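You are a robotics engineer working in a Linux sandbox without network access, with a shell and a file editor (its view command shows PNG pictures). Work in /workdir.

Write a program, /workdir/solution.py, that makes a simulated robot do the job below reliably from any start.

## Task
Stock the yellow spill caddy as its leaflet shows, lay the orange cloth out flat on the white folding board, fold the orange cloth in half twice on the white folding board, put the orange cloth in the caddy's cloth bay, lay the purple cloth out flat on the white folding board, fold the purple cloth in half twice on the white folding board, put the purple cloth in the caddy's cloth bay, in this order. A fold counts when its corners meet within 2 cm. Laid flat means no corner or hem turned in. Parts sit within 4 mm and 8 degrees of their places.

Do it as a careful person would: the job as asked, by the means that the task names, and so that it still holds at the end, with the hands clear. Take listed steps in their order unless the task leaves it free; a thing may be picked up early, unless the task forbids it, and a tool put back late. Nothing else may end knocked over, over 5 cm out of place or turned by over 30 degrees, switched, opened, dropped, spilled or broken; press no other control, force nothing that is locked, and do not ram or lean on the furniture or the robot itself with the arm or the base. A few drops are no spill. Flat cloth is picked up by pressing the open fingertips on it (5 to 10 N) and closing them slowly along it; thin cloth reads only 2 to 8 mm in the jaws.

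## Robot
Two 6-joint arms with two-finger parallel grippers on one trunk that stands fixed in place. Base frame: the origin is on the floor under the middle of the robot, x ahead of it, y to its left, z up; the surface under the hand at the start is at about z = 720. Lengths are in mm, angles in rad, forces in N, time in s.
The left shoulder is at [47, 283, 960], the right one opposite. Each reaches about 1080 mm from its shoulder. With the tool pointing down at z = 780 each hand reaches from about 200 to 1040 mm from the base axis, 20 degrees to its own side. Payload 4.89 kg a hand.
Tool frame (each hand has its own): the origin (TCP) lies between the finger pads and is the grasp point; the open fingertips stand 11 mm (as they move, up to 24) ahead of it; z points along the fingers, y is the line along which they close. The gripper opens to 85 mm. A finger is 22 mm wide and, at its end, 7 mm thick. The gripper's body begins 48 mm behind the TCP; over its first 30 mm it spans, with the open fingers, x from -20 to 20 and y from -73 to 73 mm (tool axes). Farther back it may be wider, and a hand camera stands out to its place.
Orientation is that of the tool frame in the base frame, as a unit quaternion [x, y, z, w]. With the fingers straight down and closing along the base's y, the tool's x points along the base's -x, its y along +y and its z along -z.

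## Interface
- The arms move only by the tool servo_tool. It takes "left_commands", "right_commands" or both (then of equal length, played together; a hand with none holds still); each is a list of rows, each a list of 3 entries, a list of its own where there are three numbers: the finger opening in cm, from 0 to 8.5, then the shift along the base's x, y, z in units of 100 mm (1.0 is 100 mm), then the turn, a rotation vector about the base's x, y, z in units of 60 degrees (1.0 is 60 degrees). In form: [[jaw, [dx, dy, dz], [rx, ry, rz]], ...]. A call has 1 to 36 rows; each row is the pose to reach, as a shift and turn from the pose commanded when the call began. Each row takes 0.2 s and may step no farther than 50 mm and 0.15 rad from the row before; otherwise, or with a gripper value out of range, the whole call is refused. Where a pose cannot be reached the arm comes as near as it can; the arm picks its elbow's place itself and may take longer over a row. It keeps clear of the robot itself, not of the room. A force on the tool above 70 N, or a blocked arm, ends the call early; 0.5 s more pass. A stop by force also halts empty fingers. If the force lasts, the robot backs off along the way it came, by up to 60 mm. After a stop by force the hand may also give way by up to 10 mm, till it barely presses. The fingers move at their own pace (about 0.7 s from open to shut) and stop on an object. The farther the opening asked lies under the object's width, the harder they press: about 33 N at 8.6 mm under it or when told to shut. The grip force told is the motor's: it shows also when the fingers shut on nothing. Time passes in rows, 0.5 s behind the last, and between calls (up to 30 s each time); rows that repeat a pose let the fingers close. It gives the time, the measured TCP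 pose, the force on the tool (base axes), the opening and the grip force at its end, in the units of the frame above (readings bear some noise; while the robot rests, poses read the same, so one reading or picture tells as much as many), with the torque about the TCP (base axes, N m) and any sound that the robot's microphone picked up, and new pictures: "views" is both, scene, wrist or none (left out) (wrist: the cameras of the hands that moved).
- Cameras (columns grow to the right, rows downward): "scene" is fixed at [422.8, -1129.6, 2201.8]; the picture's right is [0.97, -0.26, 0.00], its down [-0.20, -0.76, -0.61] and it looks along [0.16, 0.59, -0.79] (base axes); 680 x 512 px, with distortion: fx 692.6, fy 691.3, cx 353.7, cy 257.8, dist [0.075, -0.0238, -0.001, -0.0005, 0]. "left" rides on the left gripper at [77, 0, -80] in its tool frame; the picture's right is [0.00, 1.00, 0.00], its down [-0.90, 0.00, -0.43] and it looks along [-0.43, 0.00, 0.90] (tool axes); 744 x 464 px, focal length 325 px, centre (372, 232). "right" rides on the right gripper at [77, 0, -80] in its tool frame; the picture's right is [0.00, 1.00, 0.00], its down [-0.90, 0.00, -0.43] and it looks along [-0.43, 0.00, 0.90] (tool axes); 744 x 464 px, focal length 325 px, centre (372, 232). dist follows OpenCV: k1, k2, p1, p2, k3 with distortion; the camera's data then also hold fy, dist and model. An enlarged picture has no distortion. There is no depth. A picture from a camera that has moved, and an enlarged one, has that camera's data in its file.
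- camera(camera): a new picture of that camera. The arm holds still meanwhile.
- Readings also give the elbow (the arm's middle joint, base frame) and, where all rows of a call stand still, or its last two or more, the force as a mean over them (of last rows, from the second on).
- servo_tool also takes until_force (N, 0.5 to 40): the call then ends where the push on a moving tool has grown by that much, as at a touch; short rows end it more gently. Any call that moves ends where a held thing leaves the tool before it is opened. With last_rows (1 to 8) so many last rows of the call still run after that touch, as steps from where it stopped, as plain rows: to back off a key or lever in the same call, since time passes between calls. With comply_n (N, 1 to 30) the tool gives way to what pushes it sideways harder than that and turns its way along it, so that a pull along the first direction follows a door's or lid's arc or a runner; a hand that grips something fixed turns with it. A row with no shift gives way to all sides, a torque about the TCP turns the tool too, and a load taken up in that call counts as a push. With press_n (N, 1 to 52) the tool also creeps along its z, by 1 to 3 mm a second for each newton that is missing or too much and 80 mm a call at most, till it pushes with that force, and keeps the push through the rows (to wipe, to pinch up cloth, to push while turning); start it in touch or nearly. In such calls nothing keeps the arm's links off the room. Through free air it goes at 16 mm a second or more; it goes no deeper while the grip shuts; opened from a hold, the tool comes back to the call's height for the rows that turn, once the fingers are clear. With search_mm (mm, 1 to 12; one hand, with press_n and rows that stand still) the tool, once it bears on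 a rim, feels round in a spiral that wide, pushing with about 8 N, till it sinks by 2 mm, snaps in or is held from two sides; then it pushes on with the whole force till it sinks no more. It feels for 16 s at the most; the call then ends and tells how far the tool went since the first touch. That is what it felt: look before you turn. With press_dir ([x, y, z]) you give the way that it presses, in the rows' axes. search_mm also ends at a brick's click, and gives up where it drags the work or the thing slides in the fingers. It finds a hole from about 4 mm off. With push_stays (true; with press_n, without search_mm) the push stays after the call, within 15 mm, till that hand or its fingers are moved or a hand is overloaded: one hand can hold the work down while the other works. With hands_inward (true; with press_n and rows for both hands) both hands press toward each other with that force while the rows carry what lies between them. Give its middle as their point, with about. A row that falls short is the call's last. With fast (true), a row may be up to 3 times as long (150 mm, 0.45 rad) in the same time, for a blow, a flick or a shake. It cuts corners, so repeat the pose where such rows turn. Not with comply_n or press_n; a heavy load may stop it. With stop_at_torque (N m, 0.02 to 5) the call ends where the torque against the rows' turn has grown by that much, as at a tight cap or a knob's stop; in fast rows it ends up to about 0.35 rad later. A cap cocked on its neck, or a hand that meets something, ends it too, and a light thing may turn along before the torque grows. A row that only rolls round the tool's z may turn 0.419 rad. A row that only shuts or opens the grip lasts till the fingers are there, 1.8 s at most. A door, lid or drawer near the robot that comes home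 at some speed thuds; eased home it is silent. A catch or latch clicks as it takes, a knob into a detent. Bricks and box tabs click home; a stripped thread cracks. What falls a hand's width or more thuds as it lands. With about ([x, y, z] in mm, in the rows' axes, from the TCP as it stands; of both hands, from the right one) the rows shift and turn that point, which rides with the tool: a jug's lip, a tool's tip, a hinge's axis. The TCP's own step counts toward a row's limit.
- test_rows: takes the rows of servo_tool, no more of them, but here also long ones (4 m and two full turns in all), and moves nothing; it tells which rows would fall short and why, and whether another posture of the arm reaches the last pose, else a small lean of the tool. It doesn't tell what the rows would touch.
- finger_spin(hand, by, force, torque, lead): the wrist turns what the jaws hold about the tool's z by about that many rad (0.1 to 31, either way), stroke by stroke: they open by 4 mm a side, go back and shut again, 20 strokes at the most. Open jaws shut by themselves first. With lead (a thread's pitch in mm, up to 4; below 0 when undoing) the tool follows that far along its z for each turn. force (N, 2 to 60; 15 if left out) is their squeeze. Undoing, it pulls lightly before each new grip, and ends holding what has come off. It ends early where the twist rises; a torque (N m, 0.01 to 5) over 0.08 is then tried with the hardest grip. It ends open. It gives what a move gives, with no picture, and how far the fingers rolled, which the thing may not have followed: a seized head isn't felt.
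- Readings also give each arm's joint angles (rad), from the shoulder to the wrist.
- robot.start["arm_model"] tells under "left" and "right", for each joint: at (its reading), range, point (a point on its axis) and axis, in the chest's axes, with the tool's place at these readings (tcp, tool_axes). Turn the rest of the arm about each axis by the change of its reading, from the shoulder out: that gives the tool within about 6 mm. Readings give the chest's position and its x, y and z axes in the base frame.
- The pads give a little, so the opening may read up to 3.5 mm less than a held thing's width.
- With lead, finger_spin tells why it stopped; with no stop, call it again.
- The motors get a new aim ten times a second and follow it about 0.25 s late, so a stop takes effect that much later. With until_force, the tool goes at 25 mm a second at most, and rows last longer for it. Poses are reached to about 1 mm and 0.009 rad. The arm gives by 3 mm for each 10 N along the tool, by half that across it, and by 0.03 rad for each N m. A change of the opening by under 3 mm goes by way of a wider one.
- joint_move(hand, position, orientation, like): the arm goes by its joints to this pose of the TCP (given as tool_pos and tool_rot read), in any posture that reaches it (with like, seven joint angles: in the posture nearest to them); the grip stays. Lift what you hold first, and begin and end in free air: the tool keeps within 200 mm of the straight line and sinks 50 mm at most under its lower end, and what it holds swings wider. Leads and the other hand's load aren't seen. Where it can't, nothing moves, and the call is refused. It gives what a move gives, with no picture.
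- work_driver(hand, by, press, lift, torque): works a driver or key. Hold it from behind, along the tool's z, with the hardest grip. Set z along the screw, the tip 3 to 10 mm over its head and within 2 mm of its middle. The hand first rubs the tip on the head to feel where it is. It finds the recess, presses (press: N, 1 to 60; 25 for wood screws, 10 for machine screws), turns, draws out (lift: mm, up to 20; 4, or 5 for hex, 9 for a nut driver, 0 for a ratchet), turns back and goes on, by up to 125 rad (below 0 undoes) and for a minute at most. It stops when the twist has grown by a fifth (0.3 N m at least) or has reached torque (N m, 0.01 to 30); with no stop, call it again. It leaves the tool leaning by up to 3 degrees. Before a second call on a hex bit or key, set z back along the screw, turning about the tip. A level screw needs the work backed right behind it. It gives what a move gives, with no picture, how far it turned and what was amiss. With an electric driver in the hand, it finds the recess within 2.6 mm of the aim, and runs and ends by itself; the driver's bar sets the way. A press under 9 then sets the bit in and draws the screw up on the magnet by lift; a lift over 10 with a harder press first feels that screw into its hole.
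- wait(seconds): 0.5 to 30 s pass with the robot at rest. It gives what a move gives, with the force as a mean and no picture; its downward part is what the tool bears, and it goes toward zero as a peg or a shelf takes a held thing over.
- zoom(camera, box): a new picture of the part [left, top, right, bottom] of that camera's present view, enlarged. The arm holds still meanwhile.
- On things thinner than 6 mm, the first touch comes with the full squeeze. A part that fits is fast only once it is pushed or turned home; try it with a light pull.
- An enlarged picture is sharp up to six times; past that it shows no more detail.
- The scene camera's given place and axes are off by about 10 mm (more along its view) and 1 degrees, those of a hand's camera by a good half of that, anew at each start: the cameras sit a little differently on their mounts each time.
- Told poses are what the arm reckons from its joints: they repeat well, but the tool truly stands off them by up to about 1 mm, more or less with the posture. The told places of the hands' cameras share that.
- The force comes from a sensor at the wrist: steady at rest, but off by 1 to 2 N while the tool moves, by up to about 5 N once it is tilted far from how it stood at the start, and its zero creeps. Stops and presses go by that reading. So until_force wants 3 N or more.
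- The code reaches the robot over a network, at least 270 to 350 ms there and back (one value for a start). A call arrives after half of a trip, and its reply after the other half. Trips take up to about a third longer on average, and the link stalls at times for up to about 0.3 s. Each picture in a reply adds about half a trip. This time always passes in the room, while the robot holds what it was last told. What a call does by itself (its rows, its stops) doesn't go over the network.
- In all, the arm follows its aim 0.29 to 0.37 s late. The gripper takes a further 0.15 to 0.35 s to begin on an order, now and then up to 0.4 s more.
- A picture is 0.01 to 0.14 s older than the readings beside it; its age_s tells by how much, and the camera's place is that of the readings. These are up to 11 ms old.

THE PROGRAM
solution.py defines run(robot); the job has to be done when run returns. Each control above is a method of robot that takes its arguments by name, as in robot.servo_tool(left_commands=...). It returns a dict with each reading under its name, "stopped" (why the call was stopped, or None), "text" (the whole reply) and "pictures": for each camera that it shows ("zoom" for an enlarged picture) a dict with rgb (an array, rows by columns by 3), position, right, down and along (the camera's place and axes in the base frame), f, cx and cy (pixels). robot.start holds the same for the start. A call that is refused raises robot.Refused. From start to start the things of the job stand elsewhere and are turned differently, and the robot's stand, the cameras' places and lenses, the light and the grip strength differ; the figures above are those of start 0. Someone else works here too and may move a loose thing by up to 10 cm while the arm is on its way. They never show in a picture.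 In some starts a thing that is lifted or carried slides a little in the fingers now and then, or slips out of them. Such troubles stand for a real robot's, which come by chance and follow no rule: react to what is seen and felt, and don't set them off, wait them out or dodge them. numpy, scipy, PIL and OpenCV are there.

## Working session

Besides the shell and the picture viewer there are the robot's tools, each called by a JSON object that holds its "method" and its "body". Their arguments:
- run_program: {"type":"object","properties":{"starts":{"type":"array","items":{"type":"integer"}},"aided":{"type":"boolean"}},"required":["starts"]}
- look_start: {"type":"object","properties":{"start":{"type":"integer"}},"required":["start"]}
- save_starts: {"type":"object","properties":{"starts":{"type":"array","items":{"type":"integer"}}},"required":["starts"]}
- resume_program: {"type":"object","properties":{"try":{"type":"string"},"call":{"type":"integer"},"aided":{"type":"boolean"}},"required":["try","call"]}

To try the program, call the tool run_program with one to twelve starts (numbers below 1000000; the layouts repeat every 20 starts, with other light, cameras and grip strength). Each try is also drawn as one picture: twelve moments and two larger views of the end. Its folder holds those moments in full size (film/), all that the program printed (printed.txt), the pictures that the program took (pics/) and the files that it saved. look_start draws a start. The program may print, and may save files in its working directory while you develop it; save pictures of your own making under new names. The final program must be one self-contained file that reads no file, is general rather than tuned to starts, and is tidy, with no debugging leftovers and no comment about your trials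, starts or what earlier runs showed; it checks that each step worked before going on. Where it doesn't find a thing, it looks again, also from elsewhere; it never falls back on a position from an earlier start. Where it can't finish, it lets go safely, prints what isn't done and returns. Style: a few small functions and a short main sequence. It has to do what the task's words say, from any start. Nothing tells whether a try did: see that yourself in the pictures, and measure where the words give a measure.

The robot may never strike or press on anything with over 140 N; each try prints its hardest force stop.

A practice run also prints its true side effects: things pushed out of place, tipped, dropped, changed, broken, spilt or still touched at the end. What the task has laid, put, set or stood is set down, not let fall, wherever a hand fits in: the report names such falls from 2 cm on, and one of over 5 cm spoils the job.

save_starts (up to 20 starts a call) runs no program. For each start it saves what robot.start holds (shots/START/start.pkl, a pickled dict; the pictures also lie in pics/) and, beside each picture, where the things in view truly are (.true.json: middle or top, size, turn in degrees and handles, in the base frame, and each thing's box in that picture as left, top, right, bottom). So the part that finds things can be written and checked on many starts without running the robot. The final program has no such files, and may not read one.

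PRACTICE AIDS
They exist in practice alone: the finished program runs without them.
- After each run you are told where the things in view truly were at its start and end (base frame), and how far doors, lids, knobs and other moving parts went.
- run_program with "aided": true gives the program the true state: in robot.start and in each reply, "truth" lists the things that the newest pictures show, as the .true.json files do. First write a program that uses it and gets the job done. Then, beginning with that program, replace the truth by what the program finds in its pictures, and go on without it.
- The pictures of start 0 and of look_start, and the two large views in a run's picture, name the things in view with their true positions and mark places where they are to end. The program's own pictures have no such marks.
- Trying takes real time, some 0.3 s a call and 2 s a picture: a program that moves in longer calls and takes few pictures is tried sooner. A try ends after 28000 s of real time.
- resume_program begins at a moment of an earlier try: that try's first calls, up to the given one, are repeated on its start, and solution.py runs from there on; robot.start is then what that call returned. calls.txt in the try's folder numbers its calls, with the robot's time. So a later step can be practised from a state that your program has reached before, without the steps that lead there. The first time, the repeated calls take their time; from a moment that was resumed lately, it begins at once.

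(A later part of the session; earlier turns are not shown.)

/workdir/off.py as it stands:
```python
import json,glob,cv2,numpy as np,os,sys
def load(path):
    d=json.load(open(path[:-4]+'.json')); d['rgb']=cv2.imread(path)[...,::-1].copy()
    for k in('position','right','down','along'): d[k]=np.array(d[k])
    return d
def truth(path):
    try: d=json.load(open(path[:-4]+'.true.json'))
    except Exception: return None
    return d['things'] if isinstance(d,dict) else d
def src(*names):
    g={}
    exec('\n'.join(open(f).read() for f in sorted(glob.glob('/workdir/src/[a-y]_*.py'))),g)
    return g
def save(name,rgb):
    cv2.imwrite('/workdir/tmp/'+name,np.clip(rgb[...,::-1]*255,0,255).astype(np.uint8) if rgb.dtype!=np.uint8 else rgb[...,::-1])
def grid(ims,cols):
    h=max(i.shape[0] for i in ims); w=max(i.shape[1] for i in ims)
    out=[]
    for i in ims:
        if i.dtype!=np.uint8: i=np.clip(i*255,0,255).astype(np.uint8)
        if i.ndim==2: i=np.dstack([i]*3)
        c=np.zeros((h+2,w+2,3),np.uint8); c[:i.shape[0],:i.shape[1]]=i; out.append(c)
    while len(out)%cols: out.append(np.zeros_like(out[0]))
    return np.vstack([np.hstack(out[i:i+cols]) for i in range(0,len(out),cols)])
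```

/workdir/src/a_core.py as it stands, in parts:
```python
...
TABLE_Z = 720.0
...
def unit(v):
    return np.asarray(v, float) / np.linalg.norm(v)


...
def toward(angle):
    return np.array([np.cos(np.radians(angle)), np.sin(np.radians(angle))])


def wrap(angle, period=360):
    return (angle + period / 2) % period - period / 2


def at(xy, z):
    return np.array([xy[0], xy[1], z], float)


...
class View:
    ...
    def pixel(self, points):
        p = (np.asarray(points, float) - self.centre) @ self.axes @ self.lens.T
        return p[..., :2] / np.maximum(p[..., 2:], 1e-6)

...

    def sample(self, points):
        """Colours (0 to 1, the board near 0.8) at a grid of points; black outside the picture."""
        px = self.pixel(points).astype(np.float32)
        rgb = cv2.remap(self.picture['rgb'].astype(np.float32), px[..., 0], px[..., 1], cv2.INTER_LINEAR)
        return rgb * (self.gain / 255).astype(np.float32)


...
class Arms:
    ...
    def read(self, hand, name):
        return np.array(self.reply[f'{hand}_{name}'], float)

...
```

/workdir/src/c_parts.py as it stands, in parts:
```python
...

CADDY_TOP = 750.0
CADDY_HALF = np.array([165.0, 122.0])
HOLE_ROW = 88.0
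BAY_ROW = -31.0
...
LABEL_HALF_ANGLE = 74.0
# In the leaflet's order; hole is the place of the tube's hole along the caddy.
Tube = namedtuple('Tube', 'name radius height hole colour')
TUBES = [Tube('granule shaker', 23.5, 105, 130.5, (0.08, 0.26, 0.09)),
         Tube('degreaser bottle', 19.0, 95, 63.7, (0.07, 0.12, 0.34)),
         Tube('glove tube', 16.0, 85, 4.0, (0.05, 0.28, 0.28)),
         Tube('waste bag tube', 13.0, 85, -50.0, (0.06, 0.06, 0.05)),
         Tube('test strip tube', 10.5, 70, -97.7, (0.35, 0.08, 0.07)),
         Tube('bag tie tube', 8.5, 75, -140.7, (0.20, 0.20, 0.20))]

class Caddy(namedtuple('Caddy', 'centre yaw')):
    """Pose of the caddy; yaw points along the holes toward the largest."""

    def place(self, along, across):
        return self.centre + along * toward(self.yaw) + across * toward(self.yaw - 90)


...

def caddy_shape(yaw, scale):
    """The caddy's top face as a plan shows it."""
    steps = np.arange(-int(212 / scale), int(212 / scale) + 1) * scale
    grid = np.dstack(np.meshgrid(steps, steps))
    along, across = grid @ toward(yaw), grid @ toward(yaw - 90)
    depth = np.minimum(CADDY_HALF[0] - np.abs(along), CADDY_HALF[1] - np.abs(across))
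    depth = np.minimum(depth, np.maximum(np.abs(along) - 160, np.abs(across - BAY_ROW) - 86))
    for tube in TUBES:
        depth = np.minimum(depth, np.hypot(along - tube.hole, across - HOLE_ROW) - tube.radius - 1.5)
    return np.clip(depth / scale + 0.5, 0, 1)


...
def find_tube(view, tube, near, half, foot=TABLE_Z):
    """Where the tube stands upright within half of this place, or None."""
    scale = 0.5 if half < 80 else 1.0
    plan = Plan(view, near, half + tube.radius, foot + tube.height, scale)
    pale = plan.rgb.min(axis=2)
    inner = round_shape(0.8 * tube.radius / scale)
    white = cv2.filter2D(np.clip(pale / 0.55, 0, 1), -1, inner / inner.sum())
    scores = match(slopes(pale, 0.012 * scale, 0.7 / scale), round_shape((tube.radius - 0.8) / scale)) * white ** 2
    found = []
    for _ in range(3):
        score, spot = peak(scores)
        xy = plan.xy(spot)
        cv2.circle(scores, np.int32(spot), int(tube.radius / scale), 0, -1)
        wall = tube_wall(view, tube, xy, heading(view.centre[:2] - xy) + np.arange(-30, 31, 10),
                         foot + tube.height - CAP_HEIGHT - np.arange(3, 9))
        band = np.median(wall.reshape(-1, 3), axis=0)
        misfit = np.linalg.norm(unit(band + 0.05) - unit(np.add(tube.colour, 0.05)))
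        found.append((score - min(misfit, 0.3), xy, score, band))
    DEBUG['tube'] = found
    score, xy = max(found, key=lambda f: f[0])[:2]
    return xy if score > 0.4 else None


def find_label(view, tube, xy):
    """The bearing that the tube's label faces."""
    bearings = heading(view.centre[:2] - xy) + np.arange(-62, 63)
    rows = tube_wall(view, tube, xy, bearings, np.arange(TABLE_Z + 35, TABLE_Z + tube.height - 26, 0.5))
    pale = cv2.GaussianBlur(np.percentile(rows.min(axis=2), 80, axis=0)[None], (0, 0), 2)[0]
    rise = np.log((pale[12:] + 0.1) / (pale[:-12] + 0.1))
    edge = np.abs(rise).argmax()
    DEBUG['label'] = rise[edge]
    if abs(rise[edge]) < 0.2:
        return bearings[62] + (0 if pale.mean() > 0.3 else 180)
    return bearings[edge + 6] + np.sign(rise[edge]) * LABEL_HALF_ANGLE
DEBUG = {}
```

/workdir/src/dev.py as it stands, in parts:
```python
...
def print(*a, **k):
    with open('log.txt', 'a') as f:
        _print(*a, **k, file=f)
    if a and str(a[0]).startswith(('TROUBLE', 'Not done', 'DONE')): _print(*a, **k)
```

View /workdir/tmp/m.png

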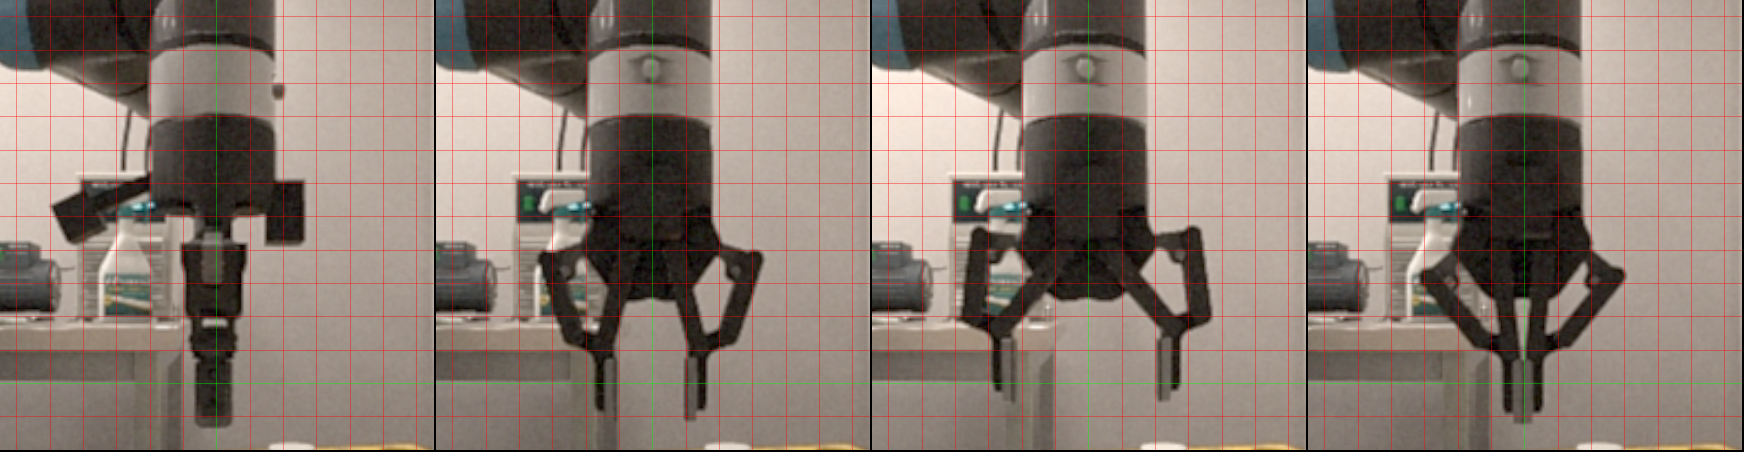

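```bash
cd /workdir; python3 - <<'E'
s=open('src/a_core.py').read()
s=s.replace('''    def sample(self, points):''','''    def shows(self, pixels):
        """Which pixels of a whole picture are inside it and clear of the open fingers."""
        col, row = np.abs(pixels[..., 0] - 372), pixels[..., 1]
        return (col < 370) & (row > 1) & (row < np.where(col > 75, 265 + np.maximum(col - 190, 0) * 0.5, 430))

    def sample(self, points):''')
open('src/a_core.py','w').write(s)
s=open('src/c_parts.py').read()
s=s.replace('DEBUG = {}','''

def likeness(view, tube):
    """For each pixel: how like the tube's body it is, how like its cap, either, and whether it shows."""
    rgb = view.picture['rgb'] * view.gain / 255 + 0.04
    own = np.add(tube.colour, 0.04)
    size = np.linalg.norm(rgb, axis=2)
    hue = rgb / size[..., None]
    grey = np.ptp(own) < 0.02
    body = np.exp(-((hue - unit(own)) ** 2).sum(axis=2) / (0.09 if grey else 0.2) ** 2
                  - (np.log(size / np.linalg.norm(own) / 1.25) / (0.55 if grey else 0.9)) ** 4)
    cap = np.exp(-((hue - unit([1, 1, 1])) ** 2).sum(axis=2) / 0.13 ** 2) * np.clip(size / 0.25 - 2.2, 0, 1)
    shown = view.shows(np.dstack(np.meshgrid(np.arange(rgb.shape[1]), np.arange(rgb.shape[0]))))
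    maps = np.dstack([body, cap, np.maximum(body, cap)]) - 0.5
    return cv2.GaussianBlur(maps * shown[..., None], (0, 0), 1)


def tube_ends(tube, guesses):
    """Foot and axis for rows of (x, y of the middle, lowest z, bearing, rise)."""
    bearing, rise = np.radians(guesses[:, 3:].T)
    axis = np.c_[np.cos(bearing) * np.cos(rise), np.sin(bearing) * np.cos(rise), np.sin(rise)]
    z = guesses[:, 2] + tube.radius * np.abs(np.cos(rise)) + tube.height / 2 * np.abs(np.sin(rise))
    return np.c_[guesses[:, :2], z] - axis * tube.height / 2, axis


def pose_scores(view, maps, tube, guesses):
    """How well each guess puts the tube's colours inside its outline and other colours outside."""
    foot, axis = tube_ends(tube, guesses)
    sight = view.centre - foot - axis * tube.height / 2
    side = np.cross(axis, sight)
    side /= np.linalg.norm(side, axis=1, keepdims=True)
    front = np.cross(side, axis)
    rim = front * np.sign((axis * sight).sum(axis=1, keepdims=True))
    r, h = tube.radius, tube.height

    def fit(points, kind):
        col, row = np.round(view.pixel(points)).astype(int).T
        return maps[row.clip(0, maps.shape[0] - 1), col.clip(0, maps.shape[1] - 1), kind]

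    total = 0
    stations = [(2, 0), (14, 0), (28, 0), (h / 2, 2), (h - 23, 0), (h - 18, 0), (h - 12, 1), (h - 3, 1)]
    for along, kind in stations:
        middle = foot + axis * along
        total += sum(fit(middle + r * (s * side + np.sqrt(1 - s * s) * front), kind) for s in (-0.8, 0, 0.8))
        total -= sum(fit(middle + (r + 2.5) * s * side, kind % 2) for s in (-1, 1))
    total -= 3 * fit(foot - 2.5 * axis + (r + 1) * rim, 0) + 3 * fit(foot + (h + 2.5) * axis - (r + 1) * rim, 1)
    total += 3 * fit(foot + (h - 1) * axis - (r - 2) * rim * (rim * front).sum(axis=1, keepdims=True).clip(0), 1)
    return total / 24.5


def fit_tube(views, tube, near, spread):
    """The score (up to 1) and the row (see tube_ends) that best explain the views, however the tube lies."""
    rng = np.random.default_rng(0)
    maps = [likeness(view, tube) for view in views]

    def scores(guesses):
        guesses[:, 2] = guesses[:, 2].clip(TABLE_Z - 1, CADDY_TOP + 1)
        return np.mean([pose_scores(v, m, tube, guesses) for v, m in zip(views, maps)], axis=0)

    count = 60000
    guesses = np.c_[near[:2] + rng.uniform(-spread, spread, (count, 2)),
                    rng.choice([TABLE_Z, BAY_Z, CADDY_TOP], count, p=[0.45, 0.45, 0.1]),
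                    rng.uniform(-180, 180, count), rng.choice([-30, 0, 0, 0, 0, 25, 50, 90], count)]
    guesses = guesses[np.argsort(-scores(guesses))[:60]]
    for size in np.geomspace(1, 0.04, 36):
        tries = guesses[:, None] + rng.normal(size=(len(guesses), 60, 5)) * size * [8, 8, 5, 25, 20]
        tries[:, 0] = guesses
        marks = scores(tries.reshape(-1, 5)).reshape(len(guesses), -1)
        guesses = tries[np.arange(len(guesses)), marks.argmax(axis=1)]
    return marks.max(), guesses[marks.max(axis=1).argmax()]
DEBUG = {}''').replace("CADDY_TOP = 750.0\n","CADDY_TOP = 750.0\nBAY_Z = 724.0\n")
open('src/c_parts.py','w').write(s)
E
cat >> off.py <<'EOF'
def calib(G,d,h='right',first=0):
    F=[f for f in sorted(glob.glob(f'{d}/pics/*_{h}.png')) if '000_' not in f][first:first+5]
    V=[G['View'](load(f)) for f in F]; c,k=G['find_board'](V[0]); m=G['fit_mount'](V,c+0.93*(k-c))
    w=np.median(G['Plan'](V[0],c,120,723,4).rgb.reshape(-1,3),axis=0)
    return lambda f: G['View'](load(f),m,0.8/w)
EOF
cat > tmp/t6.py <<'EOF'
import sys,time; sys.path.insert(0,'/workdir')
from off import *
G=src(); globals().update(G)
np.set_printoptions(precision=1,suppress=True,linewidth=200)
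ims=[]
def test(d,nums,k,near,spread=200):
    d='/workdir/runs/'+d; mk=calib(G,d); F=[f for f in sorted(glob.glob(d+'/pics/*_right.png'))]
    V=[mk(F[n]) for n in nums]; t0=time.time()
    s,g=fit_tube(V,TUBES[k],np.array(near),spread); foot,ax=tube_ends(TUBES[k],g[None])
    print(d[-11:],TUBES[k].name,'%.2f'%s,g,'centre',(foot+ax*TUBES[k].height/2)[0],'%.1fs'%(time.time()-t0))
    for v in V[:2]:
        p=v.pixel(np.r_[foot,foot+ax*TUBES[k].height]); im=np.ascontiguousarray(v.picture['rgb']); m=((likeness(v,TUBES[k])+.5)*255).clip(0,255).astype(np.uint8); m[...,2]=0
        for i in(im,m): cv2.arrowedLine(i,np.int32(p[0]),np.int32(p[1]),(255,0,255),1)
    ims.append(np.vstack([cv2.resize(im,None,fx=.5,fy=.5),cv2.resize(m,None,fx=.5,fy=.5)]))
test('038_start12',[35,36],4,[800,-250])
test('038_start12',[28,29],5,[800,-250])
test('038_start12',[28,29],3,[800,-250])
test('038_start12',[21,22],2,[800,-250])
test('038_start12',[35,36],3,[800,-250])
for d,k in (('038_start10',1),('038_start9',0),('037_start1',3)):
    F=sorted(glob.glob(f'/workdir/runs/{d}/pics/*_right.png')); 
    n={'038_start10':[20,21,22],'038_start9':[12,13,14],'037_start1':[36,37]}[d]; print([F[i][-13:] for i in n])
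    test(d,n,k,[800,-380])
save('m.png',grid(ims,4))
EOF
rm -f tmp/m.png; python3 tmp/t6.py
```

```text
038_start12 test strip tube 0.79 [ 768.5 -256.4  719.    82.2  153.3] centre [ 768.5 -256.4  744.2] 1.4s
038_start12 bag tie tube 0.54 [ 732.9 -158.4  719.1  -36.6  -39.8] centre [ 732.9 -158.4  749.6] 1.4s
038_start12 waste bag tube 0.40 [ 847.8 -170.   729.8  -51.8  -61.1] centre [ 847.8 -170.   773.3] 1.5s
038_start12 glove tube 0.61 [ 633.2 -189.4  721.1  -27.3   90.2] centre [ 633.2 -189.4  763.7] 1.4s
038_start12 waste bag tube 0.31 [ 759.4 -137.4  720.4 -105.7  -34.7] centre [ 759.4 -137.4  755.2] 1.4s
['059_right.png', '062_right.png', '065_right.png']
038_start10 degreaser bottle 0.74 [ 832.9 -412.2  724.5 -190.2   -0.3] centre [ 832.9 -412.2  743.8] 2.1s
['036_right.png', '039_right.png', '042_right.png']
/038_start9 granule shaker 0.29 [ 908.6 -458.5  724.4   93.5   65.2] centre [ 908.6 -458.5  781.9] 2.2s
['111_right.png', '114_right.png']
/037_start1 waste bag tube 0.48 [ 836.8 -323.4  719.    72.2   26.7] centre [ 836.8 -323.4  749.7] 1.4s
```

View /workdir/tmp/m.png

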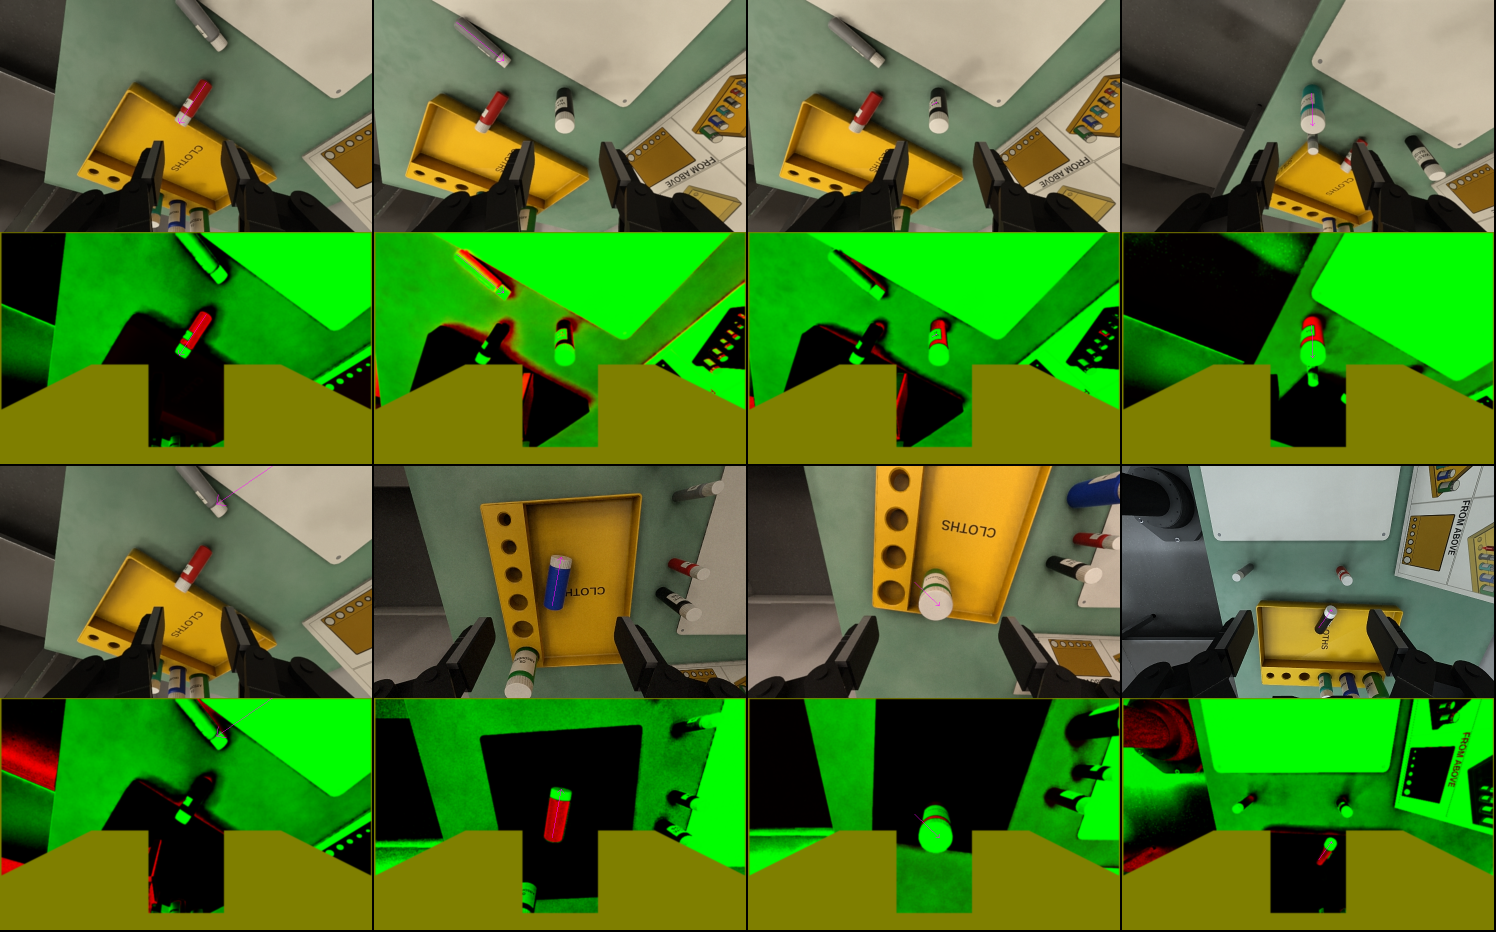

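```bash
cd /workdir; cat > tmp/t7.py <<'EOF'
import sys,time; sys.path.insert(0,'/workdir')
from off import *
G=src(); globals().update(G)
np.set_printoptions(precision=2,suppress=True,linewidth=200)
def prof(d,n,k,c,b,rise):
    d='/workdir/runs/'+d; mk=calib(G,d); v=mk(sorted(glob.glob(d+'/pics/*_right.png'))[n]); t=TUBES[k]
    ax=np.array([*(toward(b)*np.cos(np.radians(rise))),np.sin(np.radians(rise))]); foot=np.array(c)-ax*t.height/2
    side=unit(np.cross(ax,v.centre-c)); front=np.cross(side,ax)
    for al in (12,t.height-20,t.height-7):
        P=np.array([[foot+ax*al+t.radius*(s*side+np.sqrt(max(0,1-s*s))*front) for s in (-.8,-.4,0,.4,.8,1.6)]])
        print(t.name[:6],al,*[(x*100).round().astype(int) for x in v.sample(P)[0]])
prof('038_start12',29,5,[727,-166,728.5],-13,0)
prof('038_start12',29,3,[859,-180,762.5],0,90)
prof('037_start1',37,3,[837,-325,752],72,27)
prof('038_start9',13,0,[907,-441,776],0,90)
prof('038_start9',8,0,[948,-226,772],0,90)
prof('038_start10',21,1,[834,-411,743],170,0)
prof('038_start12',36,4,[768.5,-256.4,744.2],-98,27)
prof('038_start12',22,2,[634,-189,762.5],0,90)
for st in (1,5,6,8,9,10,11,12,13,14):
    d=f'/workdir/runs/038_start{st}'; mk=calib(G,d); v=mk(sorted(glob.glob(d+'/pics/*_right.png'))[7])
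    print(st,'table',*[(x*100).round().astype(int) for x in v.sample(np.array([[[590,-150,720],[720,-158,720],[1000,-160,720],[1000,-290,720]]]))[0]])
EOF
python3 tmp/t7.py
```

```text
bag ti 12 [27 26 25] [34 34 35] [46 47 49] [56 58 61] [52 54 56] [42 52 47]
bag ti 55 [24 24 23] [30 30 30] [38 38 40] [50 51 53] [50 50 53] [39 48 43]
bag ti 68 [26 26 24] [52 51 50] [70 69 69] [79 79 80] [85 84 86] [38 48 43]
waste  12 [14 15 13] [10 10  9] [7 9 7] [ 8 10  8] [14 19 15] [42 52 47]
waste  65 [13 13 11] [10  9  9] [9 9 8] [7 8 7] [16 17 14] [48 60 54]
waste  78 [54 54 51] [57 56 55] [59 58 57] [62 63 62] [69 71 71] [48 60 54]
waste  12 [36 26  4] [16 13  7] [16 14 12] [13 12 11] [14 12  9] [86 71 32]
waste  65 [16 12  5] [14 12 10] [14 15 15] [12 12 12] [31 29 26] [76 60 17]
waste  78 [87 86 85] [92 92 94] [94 95 97] [88 88 89] [26 23 15] [77 61 18]
granul 12 [52 44  5] [35 38  3] [29 38  3] [30 37  4] [36 38  4] [34 24  4]
granul 85 [59 58 43] [41 48 26] [25 40 14] [22 42 15] [25 45 14] [19 11  0]
granul 98 [42 43 23] [77 75 65] [82 77 69] [86 82 78] [86 84 81] [31 19  1]
granul 12 [ 9 17  9] [ 5 17  6] [ 4 16  6] [ 6 20  9] [13 25 14] [34 44 38]
granul 85 [11 26 10] [ 7 24  8] [11 25 11] [16 30 15] [36 46 35] [17 22 18]
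granul 98 [51 51 46] [48 47 44] [47 47 44] [53 51 50] [59 63 58] [23 19  2]
degrea 12 [ 9 18 62] [10 23 75] [ 8 20 72] [11 21 67] [16 19 46] [73 55  9]
degrea 75 [ 8 17 62] [12 25 76] [13 24 73] [10 21 67] [14 17 44] [61 46  5]
degrea 88 [85 84 84] [93 93 95] [87 86 87] [83 83 83] [66 61 55] [77 58  8]
test s 12 [44  9  6] [50  9  6] [54 11  8] [53 10  8] [47  8  5] [30 36 32]
test s 50 [50  9  6] [57 10  7] [62 17 15] [63 16 14] [54 10  7] [13 15 12]
test s 63 [66 65 66] [75 75 76] [77 78 79] [77 78 80] [69 70 70] [33 24  2]
glove  12 [15 28 26] [ 8 25 23] [ 4 25 24] [ 5 30 29] [11 37 36] [41 52 46]
glove  65 [15 34 33] [ 7 31 30] [ 3 30 29] [ 2 33 34] [ 8 43 44] [43 55 49]
glove  78 [50 51 49] [47 46 44] [46 45 44] [51 52 51] [63 63 64] [45 57 51]
1 table [40 53 48] [33 42 39] [37 38 37] [77 77 78]
5 table [44 57 52] [41 51 46] [34 45 40] [74 76 77]
6 table [50 64 58] [39 49 44] [33 44 38] [23 30 25]
8 table [44 58 52] [40 51 46] [28 39 33] [71 54 10]
9 table [46 59 53] [38 46 42] [34 45 39] [88 89 89]
10 table [54 71 63] [45 56 51] [40 53 45] [86 64  7]
11 table [45 60 54] [35 44 41] [37 51 45] [29 39 33]
12 table [44 56 51] [39 48 43] [37 49 42] [84 84 86]
13 table [47 61 55] [42 53 48] [36 47 41] [41 55 48]
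14 table [44 57 52] [38 48 43] [24 33 28] [85 85 86]
```

```bash
cd /workdir; python3 - <<'E'
import re
s=open('src/c_parts.py').read()
i=s.index("# In the leaflet's order"); j=s.index('class Caddy')
s=s[:i]+'''# In the leaflet's order; hole is the place of its hole along the caddy, shades its range of brightness.
Tube = namedtuple('Tube', 'name radius height hole hue shades')
TUBES = [Tube('granule shaker', 23.5, 105, 130.5, 115, (0.08, 1.2)),
         Tube('degreaser bottle', 19.0, 95, 63.7, 228, (0.1, 1.2)),
         Tube('glove tube', 16.0, 85, 4.0, 178, (0.1, 1.2)),
         Tube('waste bag tube', 13.0, 85, -50.0, None, (-0.1, 0.21)),
         Tube('test strip tube', 10.5, 70, -97.7, 0, (0.14, 1.2)),
         Tube('bag tie tube', 8.5, 75, -140.7, None, (0.13, 0.64))]


'''+s[j:]
s=s.replace('''def caddy_shape''','''def colour_likeness(rgb, hue, shades):
    """From 0 to 1: how like this hue (None for black, grey and white) and range of brightness."""
    bright = rgb.max(axis=-1)
    like = ramp(bright, shades[0] - 0.04, shades[0] + 0.04) * ramp(bright, shades[1] + 0.04, shades[1] - 0.04)
    if hue is None:
        greenish = (rgb[..., 1] - rgb[..., 0]) / (bright + 0.15)
        return like * ramp(greenish, 0.11, 0.06) * ramp(np.ptp(rgb, axis=-1) / (bright + 0.15), 0.4, 0.28)
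    hsv = cv2.cvtColor(rgb.astype(np.float32), cv2.COLOR_RGB2HSV)
    return like * ramp(hsv[..., 1], 0.32, 0.5) * ramp(np.abs(wrap(hsv[..., 0] - hue)), 35, 23)


def caddy_shape''')
i=s.index("        band = np.median"); j=s.index("def find_label")
s=s[:i]+'''        found.append((score - 0.3 + 0.3 * colour_likeness(wall, tube.hue, tube.shades).mean(), xy))
    DEBUG['tube'] = found
    score, xy = max(found, key=lambda f: f[0])
    return xy if score > 0.55 else None


'''+s[j:]
i=s.index("    rgb = view.picture['rgb'] * view.gain / 255 + 0.04"); j=s.index("    shown = ")
s=s[:i]+'''    rgb = cv2.GaussianBlur(view.picture['rgb'] * view.gain / 255, (0, 0), 0.7)
    body = colour_likeness(rgb, tube.hue, tube.shades)
    cap = colour_likeness(rgb, None, (0.4, 2)) * (1 - 0.6 * body)
'''+s[j:]
s=s.replace("guesses[:, 2].clip(TABLE_Z - 1, CADDY_TOP + 1)","guesses[:, 2].clip(TABLE_Z, CADDY_TOP)\n        guesses[:, 4] = guesses[:, 4].clip(-90, 90)")
open('src/c_parts.py','w').write(s)
s=open('src/a_core.py').read()
s=s.replace('''def at(xy, z):''','''def ramp(value, zero, one):
    return np.clip((value - zero) / (one - zero), 0, 1)


def at(xy, z):''')
open('src/a_core.py','w').write(s)
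E
rm -f tmp/m.png; python3 tmp/t6.py
```

```text
038_start12 test strip tube 0.93 [ 768.6 -255.9  720.3  -98.6   27.6] centre [ 768.6 -255.9  745.8] 1.4s
038_start12 bag tie tube 0.77 [ 726.  -165.3  720.5  -16.1   -0.2] centre [ 726.  -165.3  729.1] 1.5s
038_start12 waste bag tube 0.57 [ 859.2 -180.3  720.   -11.2   89.3] centre [ 859.2 -180.3  762.7] 1.5s
038_start12 glove tube 0.87 [ 633.3 -189.3  720.9 -158.3   89.9] centre [ 633.3 -189.3  763.5] 1.4s
038_start12 waste bag tube 0.35 [ 758.3 -137.7  720.8 -103.5  -35.6] centre [ 758.3 -137.7  756.1] 1.5s
['059_right.png', '062_right.png', '065_right.png']
038_start10 degreaser bottle 0.92 [ 833.1 -411.9  723.   170.1    1.1] centre [ 833.1 -411.9  742.9] 2.1s
['036_right.png', '039_right.png', '042_right.png']
/038_start9 granule shaker 0.42 [ 907.7 -442.   725.1   19.6   89.6] centre [ 907.7 -442.   777.8] 2.1s
['111_right.png', '114_right.png']
/037_start1 waste bag tube 0.67 [ 840.4 -324.8  721.1   78.9   24.8] centre [ 840.4 -324.8  750.8] 1.5s
```

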